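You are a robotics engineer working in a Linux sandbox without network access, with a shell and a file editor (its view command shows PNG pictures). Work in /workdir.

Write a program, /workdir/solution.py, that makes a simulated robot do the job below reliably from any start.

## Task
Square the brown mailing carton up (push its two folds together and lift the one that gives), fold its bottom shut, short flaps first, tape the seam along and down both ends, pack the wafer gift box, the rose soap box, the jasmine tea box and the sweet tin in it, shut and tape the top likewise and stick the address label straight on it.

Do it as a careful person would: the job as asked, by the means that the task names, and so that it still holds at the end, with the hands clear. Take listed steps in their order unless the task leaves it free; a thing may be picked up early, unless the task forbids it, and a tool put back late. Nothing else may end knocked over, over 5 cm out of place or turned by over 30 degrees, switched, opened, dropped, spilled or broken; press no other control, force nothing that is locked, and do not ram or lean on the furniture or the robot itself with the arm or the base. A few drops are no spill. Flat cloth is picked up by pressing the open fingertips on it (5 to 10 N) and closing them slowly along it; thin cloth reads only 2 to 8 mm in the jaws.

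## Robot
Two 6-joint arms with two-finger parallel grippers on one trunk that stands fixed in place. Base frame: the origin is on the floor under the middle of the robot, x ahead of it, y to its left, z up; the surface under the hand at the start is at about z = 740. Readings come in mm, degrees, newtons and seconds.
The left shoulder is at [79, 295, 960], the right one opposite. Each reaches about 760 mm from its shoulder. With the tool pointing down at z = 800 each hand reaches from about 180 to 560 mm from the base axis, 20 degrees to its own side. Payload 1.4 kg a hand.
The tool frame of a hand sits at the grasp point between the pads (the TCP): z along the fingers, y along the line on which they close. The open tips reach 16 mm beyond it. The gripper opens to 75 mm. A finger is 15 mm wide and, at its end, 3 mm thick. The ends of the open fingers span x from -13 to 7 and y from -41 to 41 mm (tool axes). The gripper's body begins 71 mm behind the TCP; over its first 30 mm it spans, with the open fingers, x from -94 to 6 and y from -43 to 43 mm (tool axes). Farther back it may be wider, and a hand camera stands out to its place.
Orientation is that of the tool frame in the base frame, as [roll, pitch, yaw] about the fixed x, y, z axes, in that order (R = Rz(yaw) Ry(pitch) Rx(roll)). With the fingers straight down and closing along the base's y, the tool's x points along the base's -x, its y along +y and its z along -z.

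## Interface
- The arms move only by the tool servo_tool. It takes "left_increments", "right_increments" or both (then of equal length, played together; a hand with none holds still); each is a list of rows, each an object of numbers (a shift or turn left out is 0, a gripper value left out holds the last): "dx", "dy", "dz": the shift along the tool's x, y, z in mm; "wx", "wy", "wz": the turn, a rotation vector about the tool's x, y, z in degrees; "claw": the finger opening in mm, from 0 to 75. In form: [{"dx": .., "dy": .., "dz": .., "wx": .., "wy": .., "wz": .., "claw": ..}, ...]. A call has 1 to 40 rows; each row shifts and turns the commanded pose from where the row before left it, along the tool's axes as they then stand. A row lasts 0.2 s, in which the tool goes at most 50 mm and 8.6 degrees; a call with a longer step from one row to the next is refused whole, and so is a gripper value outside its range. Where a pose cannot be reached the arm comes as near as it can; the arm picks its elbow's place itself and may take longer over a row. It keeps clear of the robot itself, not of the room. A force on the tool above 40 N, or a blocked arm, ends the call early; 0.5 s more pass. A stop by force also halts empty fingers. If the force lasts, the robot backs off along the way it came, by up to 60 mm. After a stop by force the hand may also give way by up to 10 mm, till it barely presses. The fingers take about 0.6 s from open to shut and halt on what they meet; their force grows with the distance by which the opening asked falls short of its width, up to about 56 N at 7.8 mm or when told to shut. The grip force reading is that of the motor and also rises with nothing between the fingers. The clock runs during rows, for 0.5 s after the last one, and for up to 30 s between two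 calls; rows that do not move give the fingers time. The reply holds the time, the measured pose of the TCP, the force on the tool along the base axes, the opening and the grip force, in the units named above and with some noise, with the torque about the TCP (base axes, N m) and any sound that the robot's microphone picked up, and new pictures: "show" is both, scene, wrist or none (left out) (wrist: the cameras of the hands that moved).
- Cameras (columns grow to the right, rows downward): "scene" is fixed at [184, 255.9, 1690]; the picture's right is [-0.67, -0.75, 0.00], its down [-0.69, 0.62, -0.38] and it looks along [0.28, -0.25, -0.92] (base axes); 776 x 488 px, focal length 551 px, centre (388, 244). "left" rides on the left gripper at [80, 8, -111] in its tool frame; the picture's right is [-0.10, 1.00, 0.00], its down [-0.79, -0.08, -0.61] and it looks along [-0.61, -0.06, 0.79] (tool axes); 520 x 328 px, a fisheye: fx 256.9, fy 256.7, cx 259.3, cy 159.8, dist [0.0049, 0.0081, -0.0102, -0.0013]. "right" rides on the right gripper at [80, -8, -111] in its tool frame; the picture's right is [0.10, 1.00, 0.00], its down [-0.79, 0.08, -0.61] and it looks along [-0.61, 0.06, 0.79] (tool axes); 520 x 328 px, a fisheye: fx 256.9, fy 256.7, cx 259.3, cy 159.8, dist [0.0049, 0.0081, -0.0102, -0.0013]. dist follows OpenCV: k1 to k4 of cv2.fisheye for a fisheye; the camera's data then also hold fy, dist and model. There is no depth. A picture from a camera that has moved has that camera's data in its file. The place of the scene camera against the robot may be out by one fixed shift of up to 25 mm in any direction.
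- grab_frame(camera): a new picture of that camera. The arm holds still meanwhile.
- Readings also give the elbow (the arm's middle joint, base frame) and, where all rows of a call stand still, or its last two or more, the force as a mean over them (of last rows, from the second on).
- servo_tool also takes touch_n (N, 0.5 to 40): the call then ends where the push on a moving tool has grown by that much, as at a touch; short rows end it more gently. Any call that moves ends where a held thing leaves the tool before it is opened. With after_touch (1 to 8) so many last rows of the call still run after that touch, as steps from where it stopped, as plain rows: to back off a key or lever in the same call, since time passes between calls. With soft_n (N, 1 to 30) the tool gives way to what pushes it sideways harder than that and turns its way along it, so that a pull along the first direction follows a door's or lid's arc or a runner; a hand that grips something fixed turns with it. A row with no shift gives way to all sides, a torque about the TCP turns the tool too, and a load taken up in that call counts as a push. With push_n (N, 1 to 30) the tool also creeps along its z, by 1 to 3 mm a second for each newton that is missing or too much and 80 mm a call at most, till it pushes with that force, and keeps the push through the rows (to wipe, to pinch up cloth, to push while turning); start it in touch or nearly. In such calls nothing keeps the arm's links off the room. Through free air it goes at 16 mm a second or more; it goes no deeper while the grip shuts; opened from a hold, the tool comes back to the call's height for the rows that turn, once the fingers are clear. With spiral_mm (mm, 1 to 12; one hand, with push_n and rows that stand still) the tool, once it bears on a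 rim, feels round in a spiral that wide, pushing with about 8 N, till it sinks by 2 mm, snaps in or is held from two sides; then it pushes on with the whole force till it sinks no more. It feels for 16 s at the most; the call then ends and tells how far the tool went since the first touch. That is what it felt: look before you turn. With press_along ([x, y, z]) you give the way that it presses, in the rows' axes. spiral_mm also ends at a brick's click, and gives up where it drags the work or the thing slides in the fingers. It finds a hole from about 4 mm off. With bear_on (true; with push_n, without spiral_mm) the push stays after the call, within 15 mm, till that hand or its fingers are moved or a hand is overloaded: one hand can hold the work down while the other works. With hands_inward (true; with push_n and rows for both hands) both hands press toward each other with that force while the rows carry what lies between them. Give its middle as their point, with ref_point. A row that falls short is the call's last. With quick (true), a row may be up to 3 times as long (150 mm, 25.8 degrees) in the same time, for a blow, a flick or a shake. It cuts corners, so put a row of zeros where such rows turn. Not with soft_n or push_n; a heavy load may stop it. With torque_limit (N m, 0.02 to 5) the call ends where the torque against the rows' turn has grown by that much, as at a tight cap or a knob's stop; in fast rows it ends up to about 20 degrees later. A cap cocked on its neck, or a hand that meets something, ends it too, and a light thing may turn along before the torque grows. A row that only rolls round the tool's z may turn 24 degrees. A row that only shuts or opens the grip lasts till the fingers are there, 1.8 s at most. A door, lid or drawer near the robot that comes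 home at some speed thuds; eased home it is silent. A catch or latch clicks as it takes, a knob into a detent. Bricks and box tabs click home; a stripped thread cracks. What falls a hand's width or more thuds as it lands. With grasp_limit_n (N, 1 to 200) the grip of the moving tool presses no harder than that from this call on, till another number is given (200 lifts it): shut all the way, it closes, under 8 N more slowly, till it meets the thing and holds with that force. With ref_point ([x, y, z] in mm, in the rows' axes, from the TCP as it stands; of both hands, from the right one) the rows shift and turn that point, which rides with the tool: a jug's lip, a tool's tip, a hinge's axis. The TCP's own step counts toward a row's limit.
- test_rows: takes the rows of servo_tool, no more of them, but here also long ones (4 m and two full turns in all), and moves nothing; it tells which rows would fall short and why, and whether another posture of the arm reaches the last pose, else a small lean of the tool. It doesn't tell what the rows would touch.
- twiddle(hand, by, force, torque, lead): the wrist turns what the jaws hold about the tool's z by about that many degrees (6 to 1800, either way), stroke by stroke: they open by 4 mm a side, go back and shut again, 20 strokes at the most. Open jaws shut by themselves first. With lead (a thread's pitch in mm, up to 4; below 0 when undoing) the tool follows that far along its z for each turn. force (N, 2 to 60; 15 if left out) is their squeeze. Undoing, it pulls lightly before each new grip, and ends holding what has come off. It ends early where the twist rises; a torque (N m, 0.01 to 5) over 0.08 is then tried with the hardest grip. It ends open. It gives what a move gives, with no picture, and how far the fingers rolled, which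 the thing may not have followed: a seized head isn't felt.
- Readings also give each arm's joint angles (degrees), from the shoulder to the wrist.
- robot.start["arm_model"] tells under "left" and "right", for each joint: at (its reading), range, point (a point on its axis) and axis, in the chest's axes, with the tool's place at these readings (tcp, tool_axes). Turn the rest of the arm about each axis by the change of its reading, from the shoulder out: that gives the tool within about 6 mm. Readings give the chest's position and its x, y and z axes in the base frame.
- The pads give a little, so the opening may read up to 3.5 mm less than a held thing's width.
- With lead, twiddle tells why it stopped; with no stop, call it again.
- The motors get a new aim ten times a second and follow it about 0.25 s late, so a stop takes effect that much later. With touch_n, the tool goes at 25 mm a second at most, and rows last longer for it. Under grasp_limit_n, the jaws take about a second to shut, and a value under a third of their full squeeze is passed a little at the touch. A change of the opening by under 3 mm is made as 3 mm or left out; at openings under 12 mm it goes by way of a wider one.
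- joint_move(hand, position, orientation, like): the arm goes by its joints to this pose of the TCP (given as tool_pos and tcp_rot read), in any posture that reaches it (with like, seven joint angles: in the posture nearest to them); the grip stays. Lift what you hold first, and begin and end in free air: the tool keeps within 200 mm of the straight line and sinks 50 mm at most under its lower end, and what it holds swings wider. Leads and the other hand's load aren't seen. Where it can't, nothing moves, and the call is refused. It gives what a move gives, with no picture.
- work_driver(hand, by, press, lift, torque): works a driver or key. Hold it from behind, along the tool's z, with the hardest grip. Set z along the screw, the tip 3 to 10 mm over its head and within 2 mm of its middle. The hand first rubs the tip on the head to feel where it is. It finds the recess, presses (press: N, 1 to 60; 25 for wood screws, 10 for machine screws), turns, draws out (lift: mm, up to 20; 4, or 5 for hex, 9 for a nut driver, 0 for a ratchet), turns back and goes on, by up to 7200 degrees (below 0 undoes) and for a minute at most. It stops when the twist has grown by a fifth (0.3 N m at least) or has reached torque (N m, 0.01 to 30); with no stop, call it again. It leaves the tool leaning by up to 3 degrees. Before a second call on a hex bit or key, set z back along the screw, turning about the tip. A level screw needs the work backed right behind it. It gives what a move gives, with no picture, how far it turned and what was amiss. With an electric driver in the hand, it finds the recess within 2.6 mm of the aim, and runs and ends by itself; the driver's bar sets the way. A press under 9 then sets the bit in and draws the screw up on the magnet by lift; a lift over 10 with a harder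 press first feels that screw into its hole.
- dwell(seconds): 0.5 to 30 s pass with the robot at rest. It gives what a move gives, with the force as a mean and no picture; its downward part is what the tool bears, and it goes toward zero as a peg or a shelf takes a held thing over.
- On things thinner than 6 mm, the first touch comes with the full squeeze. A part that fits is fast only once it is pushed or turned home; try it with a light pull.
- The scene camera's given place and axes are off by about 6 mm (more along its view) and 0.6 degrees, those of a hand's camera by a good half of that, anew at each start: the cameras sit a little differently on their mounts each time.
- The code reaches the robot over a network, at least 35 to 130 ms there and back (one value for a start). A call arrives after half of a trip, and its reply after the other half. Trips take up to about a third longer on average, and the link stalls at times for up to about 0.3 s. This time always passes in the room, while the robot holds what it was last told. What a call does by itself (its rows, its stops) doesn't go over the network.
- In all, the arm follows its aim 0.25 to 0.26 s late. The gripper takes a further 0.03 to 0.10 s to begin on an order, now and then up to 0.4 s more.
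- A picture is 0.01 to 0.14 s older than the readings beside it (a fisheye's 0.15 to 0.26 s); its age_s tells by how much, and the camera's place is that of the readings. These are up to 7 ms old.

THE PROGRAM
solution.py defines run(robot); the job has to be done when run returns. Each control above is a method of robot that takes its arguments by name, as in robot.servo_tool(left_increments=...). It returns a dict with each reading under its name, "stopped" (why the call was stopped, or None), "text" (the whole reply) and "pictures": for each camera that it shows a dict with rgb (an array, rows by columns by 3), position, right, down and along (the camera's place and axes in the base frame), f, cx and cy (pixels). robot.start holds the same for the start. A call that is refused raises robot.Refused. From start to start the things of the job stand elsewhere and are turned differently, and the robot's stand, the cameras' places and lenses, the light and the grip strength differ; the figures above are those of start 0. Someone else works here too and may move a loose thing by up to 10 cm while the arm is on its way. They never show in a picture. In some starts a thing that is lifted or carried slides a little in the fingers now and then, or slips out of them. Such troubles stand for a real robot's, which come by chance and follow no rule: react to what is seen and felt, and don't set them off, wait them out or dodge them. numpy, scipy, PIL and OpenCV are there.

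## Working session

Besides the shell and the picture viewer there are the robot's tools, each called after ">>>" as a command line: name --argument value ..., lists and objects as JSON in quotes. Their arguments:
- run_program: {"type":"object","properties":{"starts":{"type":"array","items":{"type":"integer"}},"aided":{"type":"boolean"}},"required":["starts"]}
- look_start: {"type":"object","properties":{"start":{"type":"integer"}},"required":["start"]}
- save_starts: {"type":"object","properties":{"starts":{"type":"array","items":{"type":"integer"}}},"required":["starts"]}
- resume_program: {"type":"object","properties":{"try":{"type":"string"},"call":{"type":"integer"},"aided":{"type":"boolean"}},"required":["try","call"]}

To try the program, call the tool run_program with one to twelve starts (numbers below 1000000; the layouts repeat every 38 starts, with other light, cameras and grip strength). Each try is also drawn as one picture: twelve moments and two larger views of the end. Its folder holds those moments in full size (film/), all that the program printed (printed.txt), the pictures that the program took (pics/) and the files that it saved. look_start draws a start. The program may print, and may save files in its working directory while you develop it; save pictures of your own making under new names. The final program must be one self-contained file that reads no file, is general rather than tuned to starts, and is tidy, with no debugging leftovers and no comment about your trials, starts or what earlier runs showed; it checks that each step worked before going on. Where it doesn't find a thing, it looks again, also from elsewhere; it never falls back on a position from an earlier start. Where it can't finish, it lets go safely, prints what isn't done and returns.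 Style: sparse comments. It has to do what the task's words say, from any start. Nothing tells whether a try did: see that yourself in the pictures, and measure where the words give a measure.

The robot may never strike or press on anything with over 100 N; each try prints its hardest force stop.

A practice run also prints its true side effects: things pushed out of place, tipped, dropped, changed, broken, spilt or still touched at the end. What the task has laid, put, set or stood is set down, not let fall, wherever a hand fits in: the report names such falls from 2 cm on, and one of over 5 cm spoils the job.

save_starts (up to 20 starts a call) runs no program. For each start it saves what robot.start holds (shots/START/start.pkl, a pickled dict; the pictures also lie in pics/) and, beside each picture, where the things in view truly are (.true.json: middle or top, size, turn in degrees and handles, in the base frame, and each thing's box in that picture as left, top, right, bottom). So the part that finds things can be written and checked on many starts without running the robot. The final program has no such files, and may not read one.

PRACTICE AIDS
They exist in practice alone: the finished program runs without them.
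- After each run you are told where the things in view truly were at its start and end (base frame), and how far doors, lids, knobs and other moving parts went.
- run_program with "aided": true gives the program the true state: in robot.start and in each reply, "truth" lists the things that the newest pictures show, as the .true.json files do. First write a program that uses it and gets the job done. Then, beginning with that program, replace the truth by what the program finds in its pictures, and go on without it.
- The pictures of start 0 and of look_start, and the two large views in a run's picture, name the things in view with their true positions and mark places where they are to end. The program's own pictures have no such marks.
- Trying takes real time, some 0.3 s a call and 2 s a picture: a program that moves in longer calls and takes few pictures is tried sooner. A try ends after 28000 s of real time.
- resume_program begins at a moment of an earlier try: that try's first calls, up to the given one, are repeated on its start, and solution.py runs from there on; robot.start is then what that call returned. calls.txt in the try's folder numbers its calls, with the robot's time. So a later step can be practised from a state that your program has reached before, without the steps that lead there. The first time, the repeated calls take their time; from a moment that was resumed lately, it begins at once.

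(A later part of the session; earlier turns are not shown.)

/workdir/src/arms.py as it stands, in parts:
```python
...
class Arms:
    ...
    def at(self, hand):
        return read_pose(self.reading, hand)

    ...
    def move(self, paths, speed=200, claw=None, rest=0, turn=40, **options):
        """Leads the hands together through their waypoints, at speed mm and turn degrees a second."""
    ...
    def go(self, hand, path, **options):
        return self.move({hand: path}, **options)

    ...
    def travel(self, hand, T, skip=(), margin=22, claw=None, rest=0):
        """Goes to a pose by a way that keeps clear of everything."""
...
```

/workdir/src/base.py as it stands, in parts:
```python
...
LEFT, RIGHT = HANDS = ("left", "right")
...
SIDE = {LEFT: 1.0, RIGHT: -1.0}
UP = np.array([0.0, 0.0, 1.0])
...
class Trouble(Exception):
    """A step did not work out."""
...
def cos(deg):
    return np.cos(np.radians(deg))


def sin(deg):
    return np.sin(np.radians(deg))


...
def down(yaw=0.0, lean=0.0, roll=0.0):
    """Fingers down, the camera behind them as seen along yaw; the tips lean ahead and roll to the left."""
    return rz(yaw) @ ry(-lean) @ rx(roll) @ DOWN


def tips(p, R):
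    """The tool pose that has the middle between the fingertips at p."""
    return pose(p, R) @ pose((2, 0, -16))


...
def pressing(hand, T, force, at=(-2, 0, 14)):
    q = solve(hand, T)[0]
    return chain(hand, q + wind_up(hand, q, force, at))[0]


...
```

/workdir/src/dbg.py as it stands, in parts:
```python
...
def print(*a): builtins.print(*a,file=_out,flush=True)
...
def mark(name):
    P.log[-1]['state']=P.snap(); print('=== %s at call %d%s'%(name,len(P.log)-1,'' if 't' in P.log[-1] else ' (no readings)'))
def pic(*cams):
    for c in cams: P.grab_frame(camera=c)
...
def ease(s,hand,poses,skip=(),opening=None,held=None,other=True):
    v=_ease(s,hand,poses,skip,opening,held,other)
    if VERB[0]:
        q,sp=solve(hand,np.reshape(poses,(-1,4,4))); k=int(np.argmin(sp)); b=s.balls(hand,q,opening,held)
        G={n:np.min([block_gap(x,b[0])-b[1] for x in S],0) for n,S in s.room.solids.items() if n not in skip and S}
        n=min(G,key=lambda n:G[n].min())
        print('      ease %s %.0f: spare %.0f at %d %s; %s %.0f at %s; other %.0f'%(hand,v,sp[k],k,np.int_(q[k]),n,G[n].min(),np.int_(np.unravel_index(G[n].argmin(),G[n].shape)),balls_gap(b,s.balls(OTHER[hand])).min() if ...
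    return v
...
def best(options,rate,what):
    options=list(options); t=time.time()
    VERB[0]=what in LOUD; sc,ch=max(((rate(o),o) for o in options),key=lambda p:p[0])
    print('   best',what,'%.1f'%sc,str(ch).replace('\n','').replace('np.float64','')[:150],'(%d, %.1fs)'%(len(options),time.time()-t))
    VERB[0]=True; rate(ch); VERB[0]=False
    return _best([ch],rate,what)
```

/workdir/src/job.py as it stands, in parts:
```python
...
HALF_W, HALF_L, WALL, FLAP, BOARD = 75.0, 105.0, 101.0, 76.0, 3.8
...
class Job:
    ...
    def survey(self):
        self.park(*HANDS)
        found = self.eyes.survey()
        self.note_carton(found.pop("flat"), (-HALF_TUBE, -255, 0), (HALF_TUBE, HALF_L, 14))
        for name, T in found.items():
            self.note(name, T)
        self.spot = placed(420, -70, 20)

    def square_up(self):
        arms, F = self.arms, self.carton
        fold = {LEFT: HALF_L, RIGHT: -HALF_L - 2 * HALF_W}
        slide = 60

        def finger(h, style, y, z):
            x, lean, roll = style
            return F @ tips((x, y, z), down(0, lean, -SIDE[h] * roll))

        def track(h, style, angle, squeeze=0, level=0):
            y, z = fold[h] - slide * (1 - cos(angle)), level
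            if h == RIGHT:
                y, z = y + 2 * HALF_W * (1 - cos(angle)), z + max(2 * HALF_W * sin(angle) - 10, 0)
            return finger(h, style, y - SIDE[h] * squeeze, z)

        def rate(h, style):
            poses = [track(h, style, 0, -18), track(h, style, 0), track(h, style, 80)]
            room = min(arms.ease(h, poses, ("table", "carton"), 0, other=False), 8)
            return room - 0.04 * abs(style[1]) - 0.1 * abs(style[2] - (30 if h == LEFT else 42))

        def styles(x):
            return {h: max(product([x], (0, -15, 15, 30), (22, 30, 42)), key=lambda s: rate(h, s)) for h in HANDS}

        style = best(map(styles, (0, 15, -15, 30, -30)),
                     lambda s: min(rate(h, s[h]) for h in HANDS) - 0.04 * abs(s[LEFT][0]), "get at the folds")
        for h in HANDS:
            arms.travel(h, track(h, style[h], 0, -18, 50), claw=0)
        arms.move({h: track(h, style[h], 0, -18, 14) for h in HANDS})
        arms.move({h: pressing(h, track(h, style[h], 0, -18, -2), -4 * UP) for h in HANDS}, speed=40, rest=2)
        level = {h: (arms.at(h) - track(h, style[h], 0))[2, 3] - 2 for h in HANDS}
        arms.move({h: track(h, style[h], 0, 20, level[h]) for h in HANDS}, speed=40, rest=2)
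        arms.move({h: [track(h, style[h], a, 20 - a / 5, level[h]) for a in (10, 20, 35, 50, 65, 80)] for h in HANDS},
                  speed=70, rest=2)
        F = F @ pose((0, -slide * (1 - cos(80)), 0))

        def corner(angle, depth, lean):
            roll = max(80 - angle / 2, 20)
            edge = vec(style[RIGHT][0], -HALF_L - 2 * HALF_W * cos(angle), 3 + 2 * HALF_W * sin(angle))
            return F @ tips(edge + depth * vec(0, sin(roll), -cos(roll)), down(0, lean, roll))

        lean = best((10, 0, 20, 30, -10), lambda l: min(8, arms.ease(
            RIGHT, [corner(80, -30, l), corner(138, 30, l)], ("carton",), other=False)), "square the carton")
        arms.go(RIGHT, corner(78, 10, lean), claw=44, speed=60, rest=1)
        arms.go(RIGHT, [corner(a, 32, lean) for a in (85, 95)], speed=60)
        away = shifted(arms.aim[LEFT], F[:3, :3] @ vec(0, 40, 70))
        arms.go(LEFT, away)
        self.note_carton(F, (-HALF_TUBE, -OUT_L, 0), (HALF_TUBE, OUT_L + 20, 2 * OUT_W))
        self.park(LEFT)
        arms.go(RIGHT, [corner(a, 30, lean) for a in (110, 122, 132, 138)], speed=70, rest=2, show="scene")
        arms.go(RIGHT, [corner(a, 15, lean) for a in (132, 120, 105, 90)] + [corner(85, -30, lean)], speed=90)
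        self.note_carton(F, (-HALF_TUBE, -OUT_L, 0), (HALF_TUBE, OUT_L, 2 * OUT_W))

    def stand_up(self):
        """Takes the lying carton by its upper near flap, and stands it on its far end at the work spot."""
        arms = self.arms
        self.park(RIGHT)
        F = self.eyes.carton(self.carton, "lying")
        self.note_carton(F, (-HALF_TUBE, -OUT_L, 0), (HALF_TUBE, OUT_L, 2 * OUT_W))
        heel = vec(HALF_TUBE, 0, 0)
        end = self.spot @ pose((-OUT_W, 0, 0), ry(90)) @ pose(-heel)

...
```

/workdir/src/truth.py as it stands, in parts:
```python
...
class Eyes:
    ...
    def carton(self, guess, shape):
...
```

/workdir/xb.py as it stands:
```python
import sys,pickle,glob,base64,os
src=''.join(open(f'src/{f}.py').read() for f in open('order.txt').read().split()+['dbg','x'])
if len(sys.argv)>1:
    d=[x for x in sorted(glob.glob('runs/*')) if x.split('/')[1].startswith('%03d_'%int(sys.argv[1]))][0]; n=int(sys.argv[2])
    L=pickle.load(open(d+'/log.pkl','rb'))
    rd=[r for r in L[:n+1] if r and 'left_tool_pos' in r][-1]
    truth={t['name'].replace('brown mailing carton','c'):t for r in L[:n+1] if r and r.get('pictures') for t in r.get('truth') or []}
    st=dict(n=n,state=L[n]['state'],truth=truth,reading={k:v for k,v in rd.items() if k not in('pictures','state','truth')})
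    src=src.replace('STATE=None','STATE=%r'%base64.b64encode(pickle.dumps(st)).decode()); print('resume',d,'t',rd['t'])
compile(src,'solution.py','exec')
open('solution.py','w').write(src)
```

View /workdir/v/a.png

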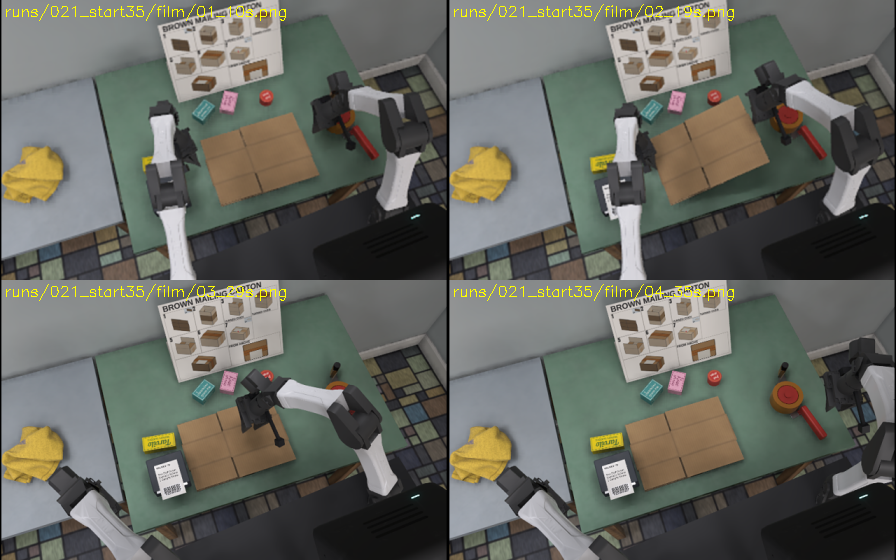

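```bash
cd /workdir && ls runs old; for r in 003 004 007; do echo == $r; ls runs/${r}_*; cat runs/${r}_*/out.txt runs/${r}_*/printed.txt 2>/dev/null | cut -c1-200 | head -48; done
```

```text
old:
src
xb.py

runs:
003_start0
004_start0
005_start0
006_start0
007_start0
008_start0
009_start0
010_start0
011_start0
012_start35
013_start35
014_start35
015_start35
016_start0
017_start0
018_start0
019_start0
020_start0
021_start35
== 003
calls.txt
film.png
log.pkl
printed.txt
solution.py
['Refused', 'start']
left t 1.1 err [0.2 0.1 0. ] [-0.  -0.   0.1] [0.4, 0.1, 0.6] None [-0.1  0.1 -0.  -0.1 -0.  -0.1] real 1.4
right t 1.1 err [0. 0. 0.] [0. 0. 0.] [-0.8, 0.0, 0.3] None [-0.1 -0.   0.   0.  -0.   0. ] real 1.4
left t 2.3 err [0.2 0.1 0. ] [-0.  -0.   0.1] [0.4, 0.5, 0.5] None [-0.1  0.1 -0.  -0.1 -0.  -0.1] real 1.4
right t 2.3 err [0. 0. 0.] [0. 0. 0.] [-0.2, -0.1, -0.2] None [-0.1 -0.   0.   0.  -0.   0. ] real 1.4
left t 3.5 err [0.2 0.1 0. ] [-0.  -0.   0.1] [-0.3, 0.8, -1.3] None [-0.1  0.1 -0.  -0.1 -0.  -0.1] real 1.4
right t 3.5 err [0. 0. 0.] [0. 0. 0.] [-0.8, 0.7, 0.5] None [-0.1 -0.   0.   0.  -0.   0. ] real 1.4
t: 3.5
left_tool_pos: [322.9, 229.1, 954.6]
left_tcp_rot: [179.7, 0.1, -179.9]
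left_contact_force: [-0.3, 0.8, -1.3]
left_mean force: [0.14, -0.08, 0.36]
left_torque: [-0.02, -0.01, -0.03]
left_opening: 75.0
left_gripper_force: 0.0
left_joint angles: [13.1, 9.5, 0.0, 100.0, 70.5, 90.3, 13.2]
left_elbow: [122.0, 284.9, 1219.9]
right_tool_pos: [322.4, -90.9, 954.1]
right_tcp_rot: [179.8, 0.4, -179.9]
right_contact_force: [-0.8, 0.7, 0.5]
right_mean force: [-0.22, 0.02, 0.13]
right_torque: [0.02, 0.0, -0.05]
right_opening: 75.0
right_gripper_force: 0.1
right_joint angles: [34.4, 21.6, 0.0, 84.6, 73.3, 90.1, 34.2]
right_elbow: [157.0, -234.1, 1205.0]
left joints allow a turn about the tool's z of: [140.0, -110.0]
right joints allow a turn about the tool's z of: [80.0, -160.0]
chest position: [0.1, 0.1, 960.0]
chest axes: [[1.0, 0.0, 0.0], [0.0, 1.0, 0.0], [0.0, 0.0, 1.0]]
left t 6.2 err [-1.1 -0.3 -0.4] [0.4 0.1 0.2] [-0.5, -0.7, -0.4] None [ 0. -0. -0. -0. -0.  0.] real 5.3
right t 6.2 err [ 0.6 -2.8 -2. ] [-0.2  0.  -0. ] [-1.1, -0.5, -0.5] None [-0.  0.  0.  0. -0. -0.] real 5.3
left t 8.2 err [0.6 3.  0.9] [-0.1  0.2 -0. ] [-0.1, 0.2, 1.0] None [-0.  -0.  -0.  -0.1 -0.  -0. ] real 4.1
right t 8.2 err [ 3.1 -3.6  1.4] [-0.2 -0.5 -0.1] [-1.6, -0.8, -0.8] None [-0.  0.  0.  0. -0. -0.] real 4.1
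left t 9.6 err [ 5.7 -0.8  2.5] [-0.2  2.8  0.1] [2.2, -0.3, 0.4] None [ 0.   0.   0.  -0.1  0.  -0. ] real 2.9
right t 9.6 err [ 0.9 -3.2  1.5] [-0.  -0.2 -0.1] [-8.4, 1.3, -0.3] None [ 0.   0.1 -0.2  0.1 -0.   0. ] real 2.9
left t 12.7 err [ 4.7  0.9 -0.8] [-0.2  1.8  0.4] [-1.5, 1.7, 0.3] None [ 0.  -0.   0.1 -0.1  0.1 -0.1] real 6.0
right t 12.7 err [-1.8  0.5 -4.3] [ 0.   0.3 -0.4] [2.3, 0.4, -0.8] None [-0.1 -0.1  0.4 -0.2  0.   0. ] real 6.0
left t 15.5 err [ 2.2  1.2 -2.2] [0.  2.1 0.4] [-0.4, 0.7, 0.3] None [-0. -0. -0. -0.  0. -0.] real 4.8
right t 15.5 err [-0.5  0.4 -3. ] [-0.1  0.4 -0.2] [2.2, -0.3, -0.1] None [ 0.   0.  -0.1 -0.   0.   0. ] real 4.8
right t 18.6 err [ 0.  -1.6  0.8] [ 0.  -0.2  0.3] [-1.4, -0.3, 0.3] None [ 0.1 -0.   0.1 -0.   0.1 -0. ] real 4.1
right t 22.1 err [ 0.1  0.2 -4.1] [0.1 0.3 0.2] [3.7, -0.5, 0.3] None [-0.   0.  -0.1  0.   0.  -0. ] real 5.1
right t 23.6 err [ 1.4 -3.2  1.6] [ 0.  -0.7  0. ] [-3.5, 0.5, -0.3] None [ 0.   0.1 -0.2  0.1 -0.   0. ] real 2.8
right t 24.9 err [ 20.3  -6.5 -54.5] [  2.5  -5.5 -63.5] [0.0, 1.4, 0.0] None [ 0.1 -0.3  0.6 -0.3  0.   0. ] real 1.9
left t 25.8 err [ -87.6 -137.4  -94. ] [ -1.3   2.  -64. ] [-1.6, 0.4, -0.5] None [-0.   0.  -0.1  0.1  0.  -0. ] real 3.0
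right t 25.8 err [  18.7 -241.6  -57.3] [ 16.9  23.9 -70.4] [-5.1, 0.6, -0.2] None [-0.  -0.1  0.2 -0.2 -0.  -0. ] real 3.0
left t 26.6 err [ 114.7 -217.3 -137.7] [ -1.5   2.1 -71.8] [4.5, -1.6, -0.2] None [-0.   0.   0.1 -0.1  0.   0.1] real 2.9
right t 26.6 err [ -13.2 -264.9 -103.9] [ 22.   31.2 -68.6] [-1.6, 0.2, 0.0] None [ 0.  -0.1  0.2 -0.1  0.  -0.1] real 2.9
== 004
calls.txt
film
film.png
log.pkl
pics
printed.txt
solution.py
#1  l t 2.2 [422.4 132.3 814.1] err [0.  0.2 1.8] [-0.  -0.4  0.3] F [-2.77, -0.44, 0.04] dq [ 0.1 -0.7  0.8 -0.7 -0.  -0.3] op 0.0
#1  r t 2.2 [ 295.1 -271.1  813.5] err [-2.2 -1.6  1.2] [-0.4 -0.2  0.2] F [-0.25, 0.15, 0.46] dq [-0.3 -0.7  0.3  0.5  0.3 -0.7] op 0.0
#2  l t 3.4 [421.8 132.3 775.8] err [-0.6  0.2  3.5] [ 0.1 -0.1  0.3] F [-0.92, -0.31, 0.8] dq [ 0.  -0.8  0.7 -0.2 -0.1 -0.4] op 0.0
#2  r t 3.4 [ 296.9 -271.8  772. ] err [-0.4 -2.3 -0.3] [-0.3 -0.2  0.2] F [-0.23, 0.39, 0.73] dq [-0.4 -0.  -0.1  0.3  0.2 -0.7] op 0.0
    TRUTH bbf=0 btf=0 bw=178 fbf=0 lbf=0 ltf=0 lw=2 rbf=0 rw=2 [('c', [385.0, 2.0, 742.0], -107.0, 0)]
#3 z10 l t 4.6 [421.1 132.2 764.3] err [-1.3  0.1  2. ] [0.2 0.3 0.3] F [-2.33, 0.2, 0.7] dq [-0.  -0.5  0.4  0.1 -0.1 -0.4] op 0.0
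#3 z10 r t 4.6 [ 297.1 -271.2  762.7] err [-0.2 -1.7  0.4] [-0.3 -0.3  0.3] F [-0.27, 0.01, 0.72] dq [-0.2 -0.3 -0.   0.3  0.2 -0.7] op 0.0
#4 z5 l t 5.7 [422.9 131.4 760.2] err [ 0.5 -0.7  2.9] [ 0.1 -0.   0.2] F [-2.47, -0.01, 0.94] dq [-0.1 -0.4  0.   0.2 -0.1 -0.4] op 0.0
#4 z5 r t 5.7 [ 296.5 -270.6  758. ] err [-0.8 -1.1  0.7] [-0.3 -0.1  0.3] F [-1.14, 0.11, 0.89] dq [-0.1 -0.3  0.   0.4  0.2 -0.6] op 0.0
#5 z0 l t 6.9 [421.9 131.8 755. ] err [-0.5 -0.3  2.7] [0.2 0.3 0.2] F [-2.16, 0.16, 1.01] dq [-0.1 -0.4  0.   0.4 -0.1 -0.3] op 0.0
#5 z0 r t 6.9 [ 296.4 -270.6  753. ] err [-0.9 -1.1  0.7] [-0.3 -0.1  0.3] F [-0.26, 0.15, 0.85] dq [-0.1 -0.3  0.1  0.4  0.2 -0.6] op 0.0
#6 z-5 l t 8.0 [422.4 132.  754.6] err [ 0.  -0.1  7.3] [0.1 0.4 0.2] F [-4.14, 0.42, 2.95] dq [ 0.  -0.8 -0.3  1.3 -0.  -0.3] op 0.0
#6 z-5 r t 8.0 [ 296.8 -270.2  748.3] err [-0.5 -0.7  1. ] [-0.3 -0.1  0.2] F [-0.72, -0.17, 0.79] dq [-0.1 -0.4  0.1  0.3  0.2 -0.3] op 0.0
#7 z-10 l t 9.2 [422.8 131.7 754.1] err [ 0.4 -0.4 11.8] [0.  0.4 0.3] F [-3.41, 1.07, 4.43] dq [ 0.  -1.3 -0.3  1.9  0.1 -0.4] op 0.0
#7 z-10 r t 9.2 [ 296.9 -270.3  747.2] err [-0.4 -0.8  4.9] [-0.1 -0.2  0.1] F [-2.26, -2.1, 6.48] dq [-0.2 -1.3  0.2  1.1  0.  -0.4] op 0.0
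#8 z-15 l t 10.3 [422.7 131.2 753.6] err [ 0.3 -0.9 16.3] [-0.6  0.6  0.5] F [-2.49, 1.67, 5.76] dq [ 0.1 -1.9 -0.2  2.3  0.7 -0.4] op 0.0
#8 z-15 r t 10.3 [ 296.9 -270.1  746.3] err [-0.4 -0.6  9. ] [ 0.9  0.  -0.5] F [-2.13, -3.67, 8.1] dq [-0.7 -1.7  0.1  2.1 -0.9 -0.3] op 0.0
#9 z0 l t 11.5 [422.1 130.7 754.8] err [-0.3 -1.4  2.5] [-0.5  0.7  0.4] F [3.46, 0.5, 1.45] dq [ 0.1  0.1 -0.4  0.7  0.7 -0.4] op 0.0
#9 z0 r t 11.5 [ 297.5 -267.9  754.2] err [0.2 1.6 1.9] [ 0.9 -0.2  0.1] F [0.78, -0.79, -1.95] dq [-0.1  0.  -0.1  0.4 -0.9 -0.3] op 0.0
#10 d15 l t 13.1 [420.8 120.3 755.3] err [2.9 2.6 3. ] [-0.3  0.1  0.6] F [3.59, 2.21, 1.16] dq [ 0.6 -0.1 -0.5  0.6  0.3 -0. ] op 0.0
#10 d15 r t 13.1 [ 300.6 -254.7  753.1] err [-1.2  0.5  0.8] [ 0.8 -0.   0.2] F [0.81, -1.27, -0.88] dq [-0.3  0.2 -0.1  0.5 -0.8 -0.7] op 0.0
#11 d25 l t 14.6 [419.4 115.5 755.2] err [4.5 7.3 2.9] [ 0.1 -0.1  0.9] F [3.33, 2.99, 1.68] dq [ 1.1 -0.3 -0.4  0.7 -0.1  0.3] op 0.0
#11 d25 r t 14.6 [ 302.8 -249.   752.2] err [-1.9 -3.4 -0.1] [ 0.1  0.2 -0.2] F [-0.32, -4.12, 1.47] dq [-0.9  0.   0.   0.7 -0.  -0.9] op 0.0
#12 d35 l t 16.2 [419.6 114.2 755.4] err [ 7.6 15.6  3.1] [ 1.2 -0.6  1.1] F [2.56, 6.19, 2.88] dq [ 1.9 -0.5 -0.6  1.5 -1.3  1. ] op 0.0
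#12 d35 r t 16.2 [ 304.7 -246.   750.4] err [-3.  -9.9 -1.9] [-1.7  0.7 -0.6] F [-2.11, -8.79, 3.96] dq [-1.5 -0.3 -0.1  1.6  1.7 -1.3] op 0.0
    TRUTH btf=0 bw=178 fbf=0 ftf=0 lbf=0 ltf=0 lw=2 rbf=0 rw=2 [('c', [389.0, 10.0, 745.0], -108.0, 2)]
#13 d45 l t 17.8 [419.2 113.  755.4] err [10.2 23.9  3.1] [ 3.  -1.2  1.4] F [4.59, 8.69, 3.3] dq [ 2.6 -1.1 -0.3  1.9 -3.2  1.4] op 0.0
#13 d45 r t 17.8 [ 305.3 -244.5  750.7] err [ -5.4 -18.   -1.6] [-3.1  1.3 -0.9] F [-4.28, -13.28, 7.76] dq [-2.5 -1.  -0.2  3.5  3.2 -2.5] op 0.0
    TRUTH btf=0 bw=178 fbf=0 ftf=0 lbf=0 ltf=0 lw=2 rbf=0 rw=2 [('c', [389.0, 10.0, 745.0], -108.0, 2)]
    TRUTH btf=0 bw=178 fbf=0 ftf=0 lbf=0 ltf=0 lw=2 rbf=0 rw=2 [('c', [389.0, 10.0, 745.0], -108.0, 2)]
#16 a10 l t 19.2 [419.7 114.1 755.4] err [ 7.7 15.5  3.1] [ 3.  -1.   1.1] F [-1.67, 4.86, 3.07] dq [ 1.4 -1.  -0.4  1.3 -3.2  0.2] op 0.0
#16 a10 r t 19.2 [ 306.8 -245.2  759.1] err [ -3.1 -16.1  -9.2] [-4.   0.6 -0.6] F [-0.77, -6.99, -1.65] dq [-1.6  0.3  0.1  0.6  3.9 -1.8] op 0.0
    TRUTH btf=0 bw=178 fbf=0 ftf=0 lbf=0 ltf=0 lw=2 rbf=0 rw=2 [('c', [389.0, 10.0, 747.0], -107.0, 1)]
#17 a20 l t 20.8 [419.7 114.1 755.4] err [ 7.7 15.5  3.1] [ 3.  -1.1  1.1] F [-0.44, 5.45, 2.81] dq [ 1.4 -1.1 -0.3  1.1 -3.2  0.2] op 0.0
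#17 a20 r t 20.8 [ 306.3 -243.   778.4] err [ -5.6 -20.3 -15.2] [-6.2  1.1 -0.3] F [-2.14, -8.68, -1.81] dq [-1.4  0.7  0.3  0.5  6.1 -2.3] op 0.0
    TRUTH btf=0 bw=178 fbf=0 ftf=0 lbf=0 ltf=0 lw=2 rbf=0 rw=2 [('c', [389.0, 10.0, 753.0], -108.0, 2)]
#18 a35 l t 22.6 [419.8 114.3 755.3] err [ 7.8 15.7  3. ] [ 3.  -1.2  1. ] F [0.21, 5.89, 4.1] dq [ 1.4 -1.1 -0.3  1.1 -3.2  0.3] op 0.0
#18 a35 r t 22.6 [ 305.6 -237.   808. ] err [-11.7 -31.6 -20.3] [-9.2  2.6 -1. ] F [-4.0, -12.41, -0.46] dq [-2.3  0.4  0.6  2.6  9.1 -3.3] op 0.0
    TRUTH btf=0 bw=178 fbf=0 ftf=0 lbf=0 ltf=0 lw=2 rbf=0 rw=2 [('c', [388.0, 12.0, 761.0], -108.0, 6)]
#19 a50 l t 24.3 [419.9 114.9 755.2] err [ 7.9 16.3  2.9] [ 3.  -1.2  1. ] F [-0.07, 7.05, 3.49] dq [ 1.5 -1.1 -0.3  1.2 -3.2  0.4] op 0.0
#19 a50 r t 24.3 [ 312.  -213.5  837.9] err [-13.1 -33.4 -19.3] [-10.2   3.6  -2.1] F [-3.9, -12.48, 4.93] dq [-2.  -0.4  0.5  4.8 10.  -2.5] op 0.0
    TRUTH btf=0 bw=144 fbf=0 ftf=0 lbf=0 ltf=0 lw=35 rbf=0 rw=35 [('c', [387.0, 12.0, 745.0], -109.0, 2)]
#20 a70 l t 26.5 [420.  115.2 755.2] err [ 8.  16.6  2.9] [ 3.  -1.2  1. ] F [-0.51, 5.44, 3.15] dq [ 1.5 -1.1 -0.3  1.2 -3.2  0.5] op 0.0
#20 a70 r t 26.5 [ 335.5 -138.3  897.4] err [-3.  -1.2 14.2] [ 1.9  0.7 -0.2] F [-3.16, -4.76, 8.02] dq [-1.  -1.8 -0.7  2.9 -2.1 -0. ] op 0.0
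    TRUTH btf=0 bw=105 fbf=0 lbf=0 ltf=0 lw=74 rbf=0 rtf=0 rw=74 [('c', [388.0, 12.0, 746.0], -109.0, 2)]
#21 a90 l t 28.7 [420.  115.2 755.3] err [ 8.  16.6  3. ] [ 2.9 -1.2  1. ] F [-0.08, 5.34, 3.66] dq [ 1.5 -1.1 -0.3  1.2 -3.1  0.5] op 0.0
#21 a90 r t 28.7 [353.1 -83.6 907.6] err [-0.7  4.5 15.3] [ 3.3 -0.6  0.9] F [-1.78, -2.03, 4.69] dq [-0.4 -1.5 -0.3  0.1 -3.2  0.2] op 0.0
    TRUTH btf=0 bw=83 fbf=0 lbf=0 ltf=0 lw=97 rbf=0 rtf=0 rw=97 [('c', [388.0, 11.0, 746.0], -108.0, 2)]
== 007
calls.txt
film
film.png
log.pkl
out.txt
pics
printed.txt
solution.py
#21  r t 27.9 [ 340.2 -122.8  895.7] err [ 0.3 -2.1  2.2] [ 0.2  0.2 -0.3] F [ 1.5 -2.   1.5] op 44.2
    TRUTH bw=92 fbf=0 ftf=0 lbf=0 ltf=0 lw=87 rbf=0 rtf=0 rw=87 [('c', [388.0, 11.0, 746.0], -108.0, 2)]
#22  r t 30.2 [356.  -63.5 887.1] err [-1.2  3.1  8.9] [ 2.  -0.3  0.3] F [-2.9 -2.9  2.8] op 44.5
    TRUTH btf=0 bw=59 fbf=0 lbf=0 ltf=3 lw=120 rbf=0 rtf=0 rw=120 [('c', [381.0, -7.0, 750.0], -109.0, 5)]
#23  l t 33.0 [461.5 270.5 886.8] err [-1.7 -0.3 -2.3] [0.1 0.5 0.1] F [ 1.2  0.4 -1.1] op 0.0
    TRUTH bbf=0 btf=0 bw=64 ftf=0 lw=115 rbf=0 rtf=0 rw=115 [('c', [381.0, -7.0, 742.0], -109.0, 0)]
#24  r t 35.6 [383.1   4.  865.2] err [ 4.6  4.1 15.1] [ 2.3 -1.3  0.4] F [-2.1 -3.2  4.5] op 44.2
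    TRUTH bw=45 fbf=0 ftf=0 lbf=0 lw=135 rbf=0 rtf=0 rw=135 [('c', [390.0, 18.0, 742.0], -107.0, 0)]
#25  r t 37.8 [403.2  50.2 862.6] err [13.7 16.6 45.6] [ 6.4 -3.9  0.5] F [-2.9 -5.8 11.7] op 44.5
    TRUTH bbf=0 bw=45 ftf=0 lbf=0 ltf=1 lw=135 rbf=0 rtf=0 rw=135 [('c', [413.0, 64.0, 742.0], -106.0, 0)]
#26  r t 43.1 [ 337.7 -125.   927. ] err [-0.3  1.3 -1.2] [-0.2  0.2 -0.2] F [ 0.9  1.  -0.8] op 44.2
    TRUTH bbf=0 bw=91 lbf=0 ltf=1 lw=88 rbf=0 rtf=0 rw=88 [('c', [394.0, 28.0, 742.0], -106.0, 0)]
    TRUTH bbf=0 bw=91 lbf=0 ltf=1 lw=88 rbf=0 rtf=0 rw=88 [('c', [394.0, 28.0, 742.0], -106.0, 0)]
```

```bash
cd /workdir
cat > src/x.py <<'E'
def trial(j,rl,hl,rr,hr):
    arms=j.arms
    F=j.eyes.carton(j.carton,'lying')
    fold = {LEFT: HALF_L, RIGHT: -HALF_L - 2 * HALF_W}
    roll={LEFT:rl,RIGHT:rr}; H={LEFT:hl,RIGHT:hr}
    op={h:max(0,H[h]/sin(roll[h])-6) for h in HANDS}
    def T(h,inw,z):
        r=op[h]/2+3
        return F@tips((0,fold[h]-SIDE[h]*(inw-r*cos(roll[h])),z+r*sin(roll[h])),down(0,0,-SIDE[h]*roll[h]))
    def push(h,n,d=0): return -SIDE[h]*n*F[:3,1]-d*UP
    print('TRIAL',rl,hl,rr,hr,op)
    arms.move({h:[T(h,-14,30),T(h,-14,12)] for h in HANDS},claw=op)
    arms.move({h:pressing(h,T(h,-14,-2),-3*UP) for h in HANDS},speed=40,rest=1)
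    lev={h:(arms.at(h)-T(h,0,0))[2,3] for h in HANDS}
    arms.move({h:[pressing(h,T(h,0,lev[h]),-2*UP),pressing(h,T(h,10,lev[h]),push(h,2,2))] for h in HANDS},speed=40,rest=1,show='both')
    w0=(arms.at(LEFT)-arms.at(RIGHT))[:3,3]@F[:3,1]
    arms.move({LEFT:[pressing(LEFT,T(LEFT,5,lev[LEFT]),push(LEFT,n,2)) for n in(5,9,13)],
               RIGHT:[pressing(RIGHT,T(RIGHT,5+150*(1-cos(a)),lev[RIGHT]+150*sin(a)),push(RIGHT,n)) for n,a in((5,10),(9,22),(13,30))]},speed=70,rest=1,show='scene')
    print('RESULT shrink',w0-(arms.at(LEFT)-arms.at(RIGHT))[:3,3]@F[:3,1],lev)
    arms.move({h:[T(h,5,lev[h]+2),T(h,-14,lev[h]+2),T(h,-14,30)] for h in HANDS},speed=90)
def main(j):
    j.survey(); F=j.carton
    for h,y in((LEFT,125),(RIGHT,-275)): j.arms.travel(h,F@tips((0,y,50),down(0,0,-SIDE[h]*20)),claw=0)
    for p in [(20,2,20,2),(20,2,20,8),(20,4,20,8),(20,4,20,11),(12,3,12,8),(25,2,25,6)]: trial(j,*p)
E
python3 xb.py && python3 dry.py 35 | tail -5
```

```text
TRIAL 25 2 25 6 {'left': 0, 'right': np.float64(8.19720949891499)}
RESULT shrink 104.05384775916201 {'left': np.float64(-10.94370053518901), 'right': np.float64(-8.843826408714449)}
=== end at call 41

['#41 dry/trial r t 70.4 [ 406 -285  788] e [0 0 0] F [ 0.4 -0.8  0.2] op 8.19720949891499']
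```

>>> run_program --starts '[35]' --aided true

```text
start 35: the program ran to its end; ended at 74 s after 41 calls; force stops 0; side effects: pc label feed is still touched; picture: runs/022_start35/film.png
truly, at the start (base frame, mm): wafer gift box middle [528.0, 251.0, 757.0], turned 78.0 degrees; brown mailing carton inside top [383.0, 0.0, 818.0], turned -94.0 degrees; rose soap box middle [658.0, -63.0, 755.0], turned 145.0 degrees; jasmine tea box middle [656.0, 37.0, 759.0], turned -59.0 degrees; sweet tin middle [623.0, -199.0, 757.0], turned 97.0 degrees; address label middle [377.0, 256.0, 815.0], turned -94.0 degrees; brown mailing carton back bottom flap middle [328.0, -146.0, 751.0], turned to 0.0 degrees (shut 90.0, open 0.0); brown mailing carton back wall middle [416.0, -153.0, 751.0], turned to 178.0 degrees (shut 90.0, open 0.0); brown mailing carton front bottom flap middle [339.0, 3.0, 742.0], turned to 0.0 degrees (shut 90.0, open 0.0); brown mailing carton left bottom flap middle [345.0, 33.0, 748.0], turned to 0.0 degrees (shut 90.0, open 0.0); brown mailing carton left wall middle [430.0, 27.0, 748.0], turned to 2.0 degrees (shut 90.0, open 0.0); label feeder middle [403.0, 254.0, 777.0], turned -94.0 degrees; brown mailing carton back top flap middle [505.0, -160.0, 751.0], turned to 0.0 degrees (shut 90.0, open 0.0); brown mailing carton front top flap middle [516.0, -10.0, 742.0], turned to 0.0 degrees (shut 90.0, open 0.0); brown mailing carton left top flap middle [515.0, 20.0, 748.0], turned to 0.0 degrees (shut 90.0, open 0.0); red tape gun middle [411.0, -414.0, 769.0], turned 6.0 degrees
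truly, at the end (base frame, mm): wafer gift box middle [528.0, 251.0, 757.0], turned 78.0 degrees; brown mailing carton inside top [387.0, 92.0, 818.0], turned -93.0 degrees; rose soap box middle [658.0, -63.0, 755.0], turned 145.0 degrees; jasmine tea box middle [656.0, 37.0, 759.0], turned -59.0 degrees; sweet tin middle [623.0, -199.0, 757.0], turned 97.0 degrees; address label middle [380.0, 258.0, 815.0], turned -91.0 degrees; brown mailing carton left wall middle [433.0, 122.0, 763.0], turned to 13.1 degrees (shut 90.0, open 0.0); label feeder middle [406.0, 258.0, 777.0], turned -91.0 degrees; brown mailing carton left bottom flap middle [348.0, 126.0, 763.0], turned to 0.0 degrees (shut 90.0, open 0.0); brown mailing carton left top flap middle [518.0, 118.0, 763.0], turned to 0.0 degrees (shut 90.0, open 0.0); brown mailing carton right wall middle [423.0, -88.0, 759.0], turned to 13.1 degrees (shut 90.0, open 0.0); brown mailing carton front bottom flap middle [343.0, 94.0, 742.0], turned to 0.0 degrees (shut 90.0, open 0.0); brown mailing carton right bottom flap middle [338.0, -84.0, 759.0], turned to -0.1 degrees (shut 90.0, open 0.0); brown mailing carton front top flap middle [520.0, 86.0, 742.0], turned to 0.1 degrees (shut 90.0, open 0.0); brown mailing carton back wall middle [425.0, -56.0, 780.0], turned to 166.9 degrees (shut 90.0, open 0.0); brown mailing carton back bottom flap middle [336.0, -52.0, 780.0], turned to 0.1 degrees (shut 90.0, open 0.0)
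truly, parts that move: brown mailing carton back bottom flap turns from 90 (shut) to 0 (open) degrees: 0 at the start, 0 to 0.1 on the way, 0.1 at the end; brown mailing carton back wall turns from 90 (shut) to 0 (open) degrees: 178 at the start, 139.8 to 178 on the way, 166.9 at the end; brown mailing carton front bottom flap turns from 90 (shut) to 0 (open) degrees: 0 at the start, 0 to 0.1 on the way, 0 at the end; brown mailing carton left bottom flap turns from 90 (shut) to 0 (open) degrees: 0 at the start, 0 to 0 on the way, 0 at the end; brown mailing carton left wall turns from 90 (shut) to 0 (open) degrees: 2 at the start, 2 to 40.2 on the way, 13.1 at the end; brown mailing carton back top flap turns from 90 (shut) to 0 (open) degrees: 0 at the start, 0 to 0 on the way, 0 at the end; brown mailing carton front top flap turns from 90 (shut) to 0 (open) degrees: 0 at the start, 0 to 0.2 on the way, 0.1 at the end; brown mailing carton left top flap turns from 90 (shut) to 0 (open) degrees: 0 at the start, 0 to 0 on the way, 0 at the end
```

```bash
cd /workdir && cat runs/022*/out.txt | cut -c1-170 | grep -v TEXT | sed 's/red tape.*//; s/<module>.//' | awk '/TRIAL/{n=0} {n++} !(/^#/ && (n<6||n>11))'
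```

```text
    T bbf=0 btf=0 bw=178 fbf=0 ftf=0 lbf=0 ltf=0 lw=2 c inside [383   0 818] -94.0 ; 
    T bbf=0 btf=0 bw=178 lbf=0 c inside [383   0 818] -94.0 ; 
#5 travel r t 9.8 [ 406 -285  807] e [ 0 -2  2] F [-0.8 -0.3  1.3] op 0.0
    T bbf=0 btf=0 bw=178 fbf=0 ftf=0 lbf=0 ltf=0 lw=2 c inside [383   0 818] -94.0 ; 
   carton lying [427.9  -3.1] -4.0 guess [427.9  -3.1] -4.0
TRIAL 20 2 20 2 {'left': 0, 'right': 0}
#9 trial l t 14.5 [432 101 759] e [1 8 1] F [1.2 3.5 0.2] op 0.0
#9 trial r t 14.5 [ 409 -260  756] e [  2 -11   3] F [ 1.  -4.   2.3] op 0.0
    T bbf=0 btf=0 bw=178 fbf=0 lbf=0 ltf=0 lw=2 rbf=0 rw=2 c [428  -2 742] -94.0 0; c inside [383   1 819] -94.0 ;
#10 trial l t 17.4 [431 100 759] e [  3  54 -19] F [-0.2 12.3  1.3] op 0.0
#10 trial r t 17.4 [ 414 -247  832] e [  5 -60 -16] F [ -0.8 -14.7   1.6] op 0.0
    T btf=0 bw=178 fbf=0 ftf=0 lbf=0 ltf=0 lw=2 rbf=0 rw=2 c [429   1 764] -93.0 12; c inside [385  20 839] -93.0 ;
RESULT shrink 14.869266276483302 {'left': np.float64(4.538857637448473), 'right': np.float64(-1.06114236255155)}
    T bw=178 fbf=0 lbf=0 ltf=0 lw=2 rbf=0 rw=2 c [426   2 742] -94.0 0; c inside [382   6 819] -94.0 ; 
   carton lying [426.9   2.9] -4.0 guess [427.9  -3.1] -4.0
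TRIAL 20 2 20 8 {'left': 0, 'right': np.float64(17.3904352013047)}
#15 trial l t 25.0 [429 107 758] e [-1  8  0] F [-0.3  2.4  0.2] op 0.0
#15 trial r t 25.0 [ 408 -264  759] e [  3 -13   2] F [-0.8 -4.5  1.7] op 16.8
    T bw=178 fbf=0 lbf=0 ltf=0 lw=2 rbf=0 rtf=0 rw=2 c [427   3 742] -94.0 0; c inside [382   6 819] -94.0 ;
#16 trial l t 27.9 [429 106 758] e [  2  53 -19] F [ 0.2 11.5 -0.9] op 0.0
#16 trial r t 27.9 [ 412 -236  839] e [  4 -47 -12] F [  1.  -10.7   3.4] op 16.2
    T bw=145 fbf=0 lbf=0 ltf=0 lw=34 rbf=0 rtf=0 rw=34 c [427   3 742] -93.0 0; c inside [383   6 818] -93.0 ;
RESULT shrink 30.540094854721247 {'left': np.float64(4.538857637448473), 'right': np.float64(-0.7350819325745306)}
    T bw=175 lbf=0 ltf=0 lw=4 rbf=0 rtf=0 rw=4 c [427   7 742] -94.0 0; c inside [382  10 818] -94.0 ; 
   carton lying [426.9   6.9] -4.0 guess [427.9  -3.1] -4.0
TRIAL 20 4 20 8 {'left': np.float64(5.6952176006523505), 'right': np.float64(17.3904352013047)}
#21 trial l t 35.4 [432 114 760] e [2 8 3] F [-0.1  2.7  2.3] op 5.9
#21 trial r t 35.4 [ 407 -259  759] e [  2 -12   3] F [ 1.8 -6.   5.6] op 16.8
    T bw=175 fbf=0 lbf=0 ltf=0 lw=4 rbf=0 rtf=0 rw=4 c [427   8 742] -94.0 0; c inside [382  10 818] -94.0 ;
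#22 trial l t 38.3 [432 107 766] e [  6  47 -10] F [-0.3 12.3  5.3] op 5.0
#22 trial r t 38.3 [ 408 -224  843] e [  0 -39  -8] F [ -0.8 -11.4   3.7] op 16.5
    T bw=139 fbf=0 lbf=0 ltf=0 lw=40 rbf=0 rtf=0 rw=40 c [426   8 742] -94.0 0; c inside [382  11 818] -94.0 ;
RESULT shrink 42.616911888217714 {'left': np.float64(2.7649180674254694), 'right': np.float64(-1.1350819325745078)}
    T fbf=0 lbf=0 ltf=0 lw=12 rbf=0 rtf=0 rw=12 c [428  20 742] -94.0 0; c inside [383  23 818] -94.0 ; 
   carton lying [427.9  19.9] -4.0 guess [427.9  -3.1] -4.0
TRIAL 20 4 20 11 {'left': np.float64(5.6952176006523505), 'right': np.float64(26.16184840179396)}
#27 trial l t 46.1 [431 121 771] e [0 2 0] F [-2.2  1.1  0.9] op 5.9
#27 trial r t 46.1 [ 406 -247  761] e [ 0 -9  3] F [ 0.8 -2.4  2.4] op 26.0
    T bw=167 fbf=0 ftf=0 lbf=0 ltf=0 lw=12 rbf=0 rw=12 c [428  20 742] -94.0 0; c inside [383  23 818] -94.0 ;
#28 trial l t 49.0 [430  98 785] e [ 3 25 -4] F [0.9 4.9 3. ] op 6.2
#28 trial r t 49.0 [ 407 -208  840] e [ -2 -32 -13] F [-1.2 -7.8  0.6] op 25.5
    T bw=166 fbf=0 ftf=0 lbf=0 ltf=0 lw=13 rbf=0 rw=13 c [429  50 759] -94.0 9; c inside [386  65 835] -94.0 ;
RESULT shrink 61.988484063597355 {'left': np.float64(16.964918067425515), 'right': np.float64(-0.9350819325744624)}
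    T fbf=0 ftf=0 lbf=0 ltf=0 lw=6 rbf=0 rw=6 c [431  57 742] -93.0 0; c inside [386  59 818] -93.0 ; 
   carton lying [430.9  56.6] -3.0 guess [427.9  -3.1] -4.0
TRIAL 12 3 12 8 {'left': np.float64(8.429203034232392), 'right': np.float64(32.477874757953046)}
#33 trial l t 57.2 [432 155 784] e [-1  1  3] F [-1.7 -0.6 -1.3] op 8.1
#33 trial r t 57.2 [ 416 -212  760] e [  1 -10   3] F [-1.1 -2.3  2.4] op 32.2
    T bw=173 fbf=0 lbf=0 ltf=0 lw=6 rbf=0 rtf=0 rw=6 c [430  60 742] -93.0 0; c inside [386  62 818] -93.0 ;
#34 trial l t 60.1 [430 106 795] e [-1  1  0] F [-0.9 -0.7  0.5] op 8.1
#34 trial r t 60.1 [ 420 -138  847] e [-1 -3 -4] F [ 0.1  0.5 -1.3] op 31.9
    T bw=166 fbf=0 ftf=0 lbf=0 ltf=0 lw=13 rbf=0 rtf=0 rw=13 c [431  84 742] -93.0 0; c inside [387  86 818] -93.0 ;
RESULT shrink 123.19255087288889 {'left': np.float64(26.94963838825913), 'right': np.float64(-0.9503616117408455)}
    T fbf=0 ftf=0 lbf=0 ltf=0 lw=12 rbf=0 rtf=0 rw=12 c [431  84 742] -93.0 0; c inside [387  86 818] -93.0 ;
   carton lying [431.9  83.6] -3.0 guess [427.9  -3.1] -4.0
TRIAL 25 2 25 6 {'left': 0, 'right': np.float64(8.19720949891499)}
#39 trial l t 68.5 [438 169 793] e [  4 -13   5] F [ 0.3 -3.3  1. ] op 0.0
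#39 trial r t 68.5 [ 416 -174  758] e [ 0 -5  3] F [ 3.8 -4.   4. ] op 8.1
    T btf=0 bw=167 fbf=0 ftf=0 lbf=0 ltf=0 lw=12 rbf=0 rw=12 c inside [387  86 818] -93.0 ;
#40 trial l t 71.4 [428 151 802] e [ 2 10 -2] F [1.5 3.5 1. ] op 0.0
#40 trial r t 71.4 [ 424 -131  844] e [  5 -25 -11] F [ 0.7 -6.8 -0.7] op 7.6
    T bw=142 fbf=0 ftf=0 lbf=0 ltf=0 lw=37 rbf=0 rw=37 c [433  90 749] -92.0 4; c inside [389  96 825] -92.0 ;
RESULT shrink 61.38006844752192 {'left': np.float64(34.831220622191495), 'right': np.float64(-0.5009245925864434)}
=== end at call 41
```

```bash
cd /workdir
python3 - <<'E'
s=open('src/job.py').read()
a=s.index("    def square_up"); b=s.index("    def stand_up")
s=s[:a]+'''    def square_up(self):
        """The carton only gives if the fingertips push level with its creases, so the jaws are opened to suit."""
        arms, F = self.arms, self.carton
        fold = {LEFT: HALF_L, RIGHT: -HALF_L - 2 * HALF_W}
        crease = {LEFT: 3.5, RIGHT: 8.0}
        level = dict.fromkeys(HANDS, 0.0)

        def opening(h, style):
            return max(crease[h] / sin(style[1]) - 6, 0)

        def finger(h, style, inward, z=0, angle=0):
            (x, roll), r = style, opening(h, style) / 2 + 3
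            if h == RIGHT:
                inward, z = inward + 2 * HALF_W * (1 - cos(angle)), z + 2 * HALF_W * sin(angle) - angle / 15
            at = (x, fold[h] - SIDE[h] * (inward - r * cos(roll)), level[h] + z + r * sin(roll))
            return F @ tips(at, down(0, 0, -SIDE[h] * roll))

        def pushing(h, inward, angle, force):
            T = finger(h, style[h], inward, 0, angle)
            return pressing(h, T, -SIDE[h] * force * F[:3, 1] - 2 * UP * (h == LEFT or angle == 0))

        def rate(h, style):
            poses = [finger(h, style, -14), finger(h, style, 0), finger(h, style, 0, 0, 100)]
            room = arms.ease(h, poses, ("table", "carton"), opening(h, style), other=False)
            return min(room, 8) - 0.1 * abs(style[1] - 28)

        def styles(x):
            return {h: max(product([x], (16, 22, 28)), key=lambda s: rate(h, s)) for h in HANDS}

        def span():
            return (arms.at(LEFT) - arms.at(RIGHT))[:3, 3] @ F[:3, 1]

        style = best(map(styles, (0, 15, -15, 30, -30)),
                     lambda s: min(rate(h, s[h]) for h in HANDS) - 0.04 * abs(s[LEFT][0]), "get at the folds")
        for h in HANDS:
            arms.travel(h, finger(h, style[h], -14, 50), claw=opening(h, style[h]))
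        arms.move({h: finger(h, style[h], -14, 12) for h in HANDS})
        arms.move({h: pressing(h, finger(h, style[h], -14, -2), -3 * UP) for h in HANDS}, speed=40, rest=1)
        level = {h: (arms.at(h) - finger(h, style[h], 0))[2, 3] for h in HANDS}
        arms.move({h: [pushing(h, 0, 0, 0), pushing(h, 10, 0, 2)] for h in HANDS}, speed=40, rest=1)
        flat = span()
        arms.move({h: [pushing(h, 5, a, n) for a, n in ((10, 5), (22, 9), (30, 13))] for h in HANDS}, speed=70, rest=1)
        if flat - span() < 23:
            raise Trouble("the carton did not give")
        arms.move({h: [pushing(h, 3, a, n) for a, n in ((45, 8), (60, 5), (75, 4), (88, 3))] for h in HANDS}, speed=70, show="scene")
        for hold in (0, 5, 20):
            if hold:
                arms.move({h: [pushing(h, 3, a, n) for a, n in ((45, 2), (60, 3), (75, 3), (88, 3))] for h in HANDS}, speed=150, show="scene")
                self.robot.dwell(seconds=hold)
            arms.go(RIGHT, [pushing(RIGHT, 0, a, 0) for a in (75, 60, 45)] + [pushing(RIGHT, -20, 35, 0)], speed=150, show="scene")
            self.robot.dwell(seconds=5)
            pic("scene")

'''+s[b:]
open('src/job.py','w').write(s)
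E
cat > src/x.py <<'E'
def main(j):
    j.survey(); j.square_up(); mark('squared')
E
cat > o.sh <<'E'
cat /workdir/runs/$(printf %03d $1)_*/out.txt | grep -v "TEXT \['taken'\]" | sed 's/<module>.//; s/np.float64//g' | cut -c1-${2:-190}
E
chmod +x o.sh; python3 xb.py && python3 dry.py 35 | tail -5
```

```text
      ease right 4: spare 23 at 2 [19 41 67 64 75 23]; gun 7 at [ 0 16]; other 999
=== squared at call 23
=== end at call 23

['#21 dry/square_up r t 30.0 [ 437 -271  834] e [0 0 0] F [ 0.4 -0.8  0.2] op 23.023642228346404']
```

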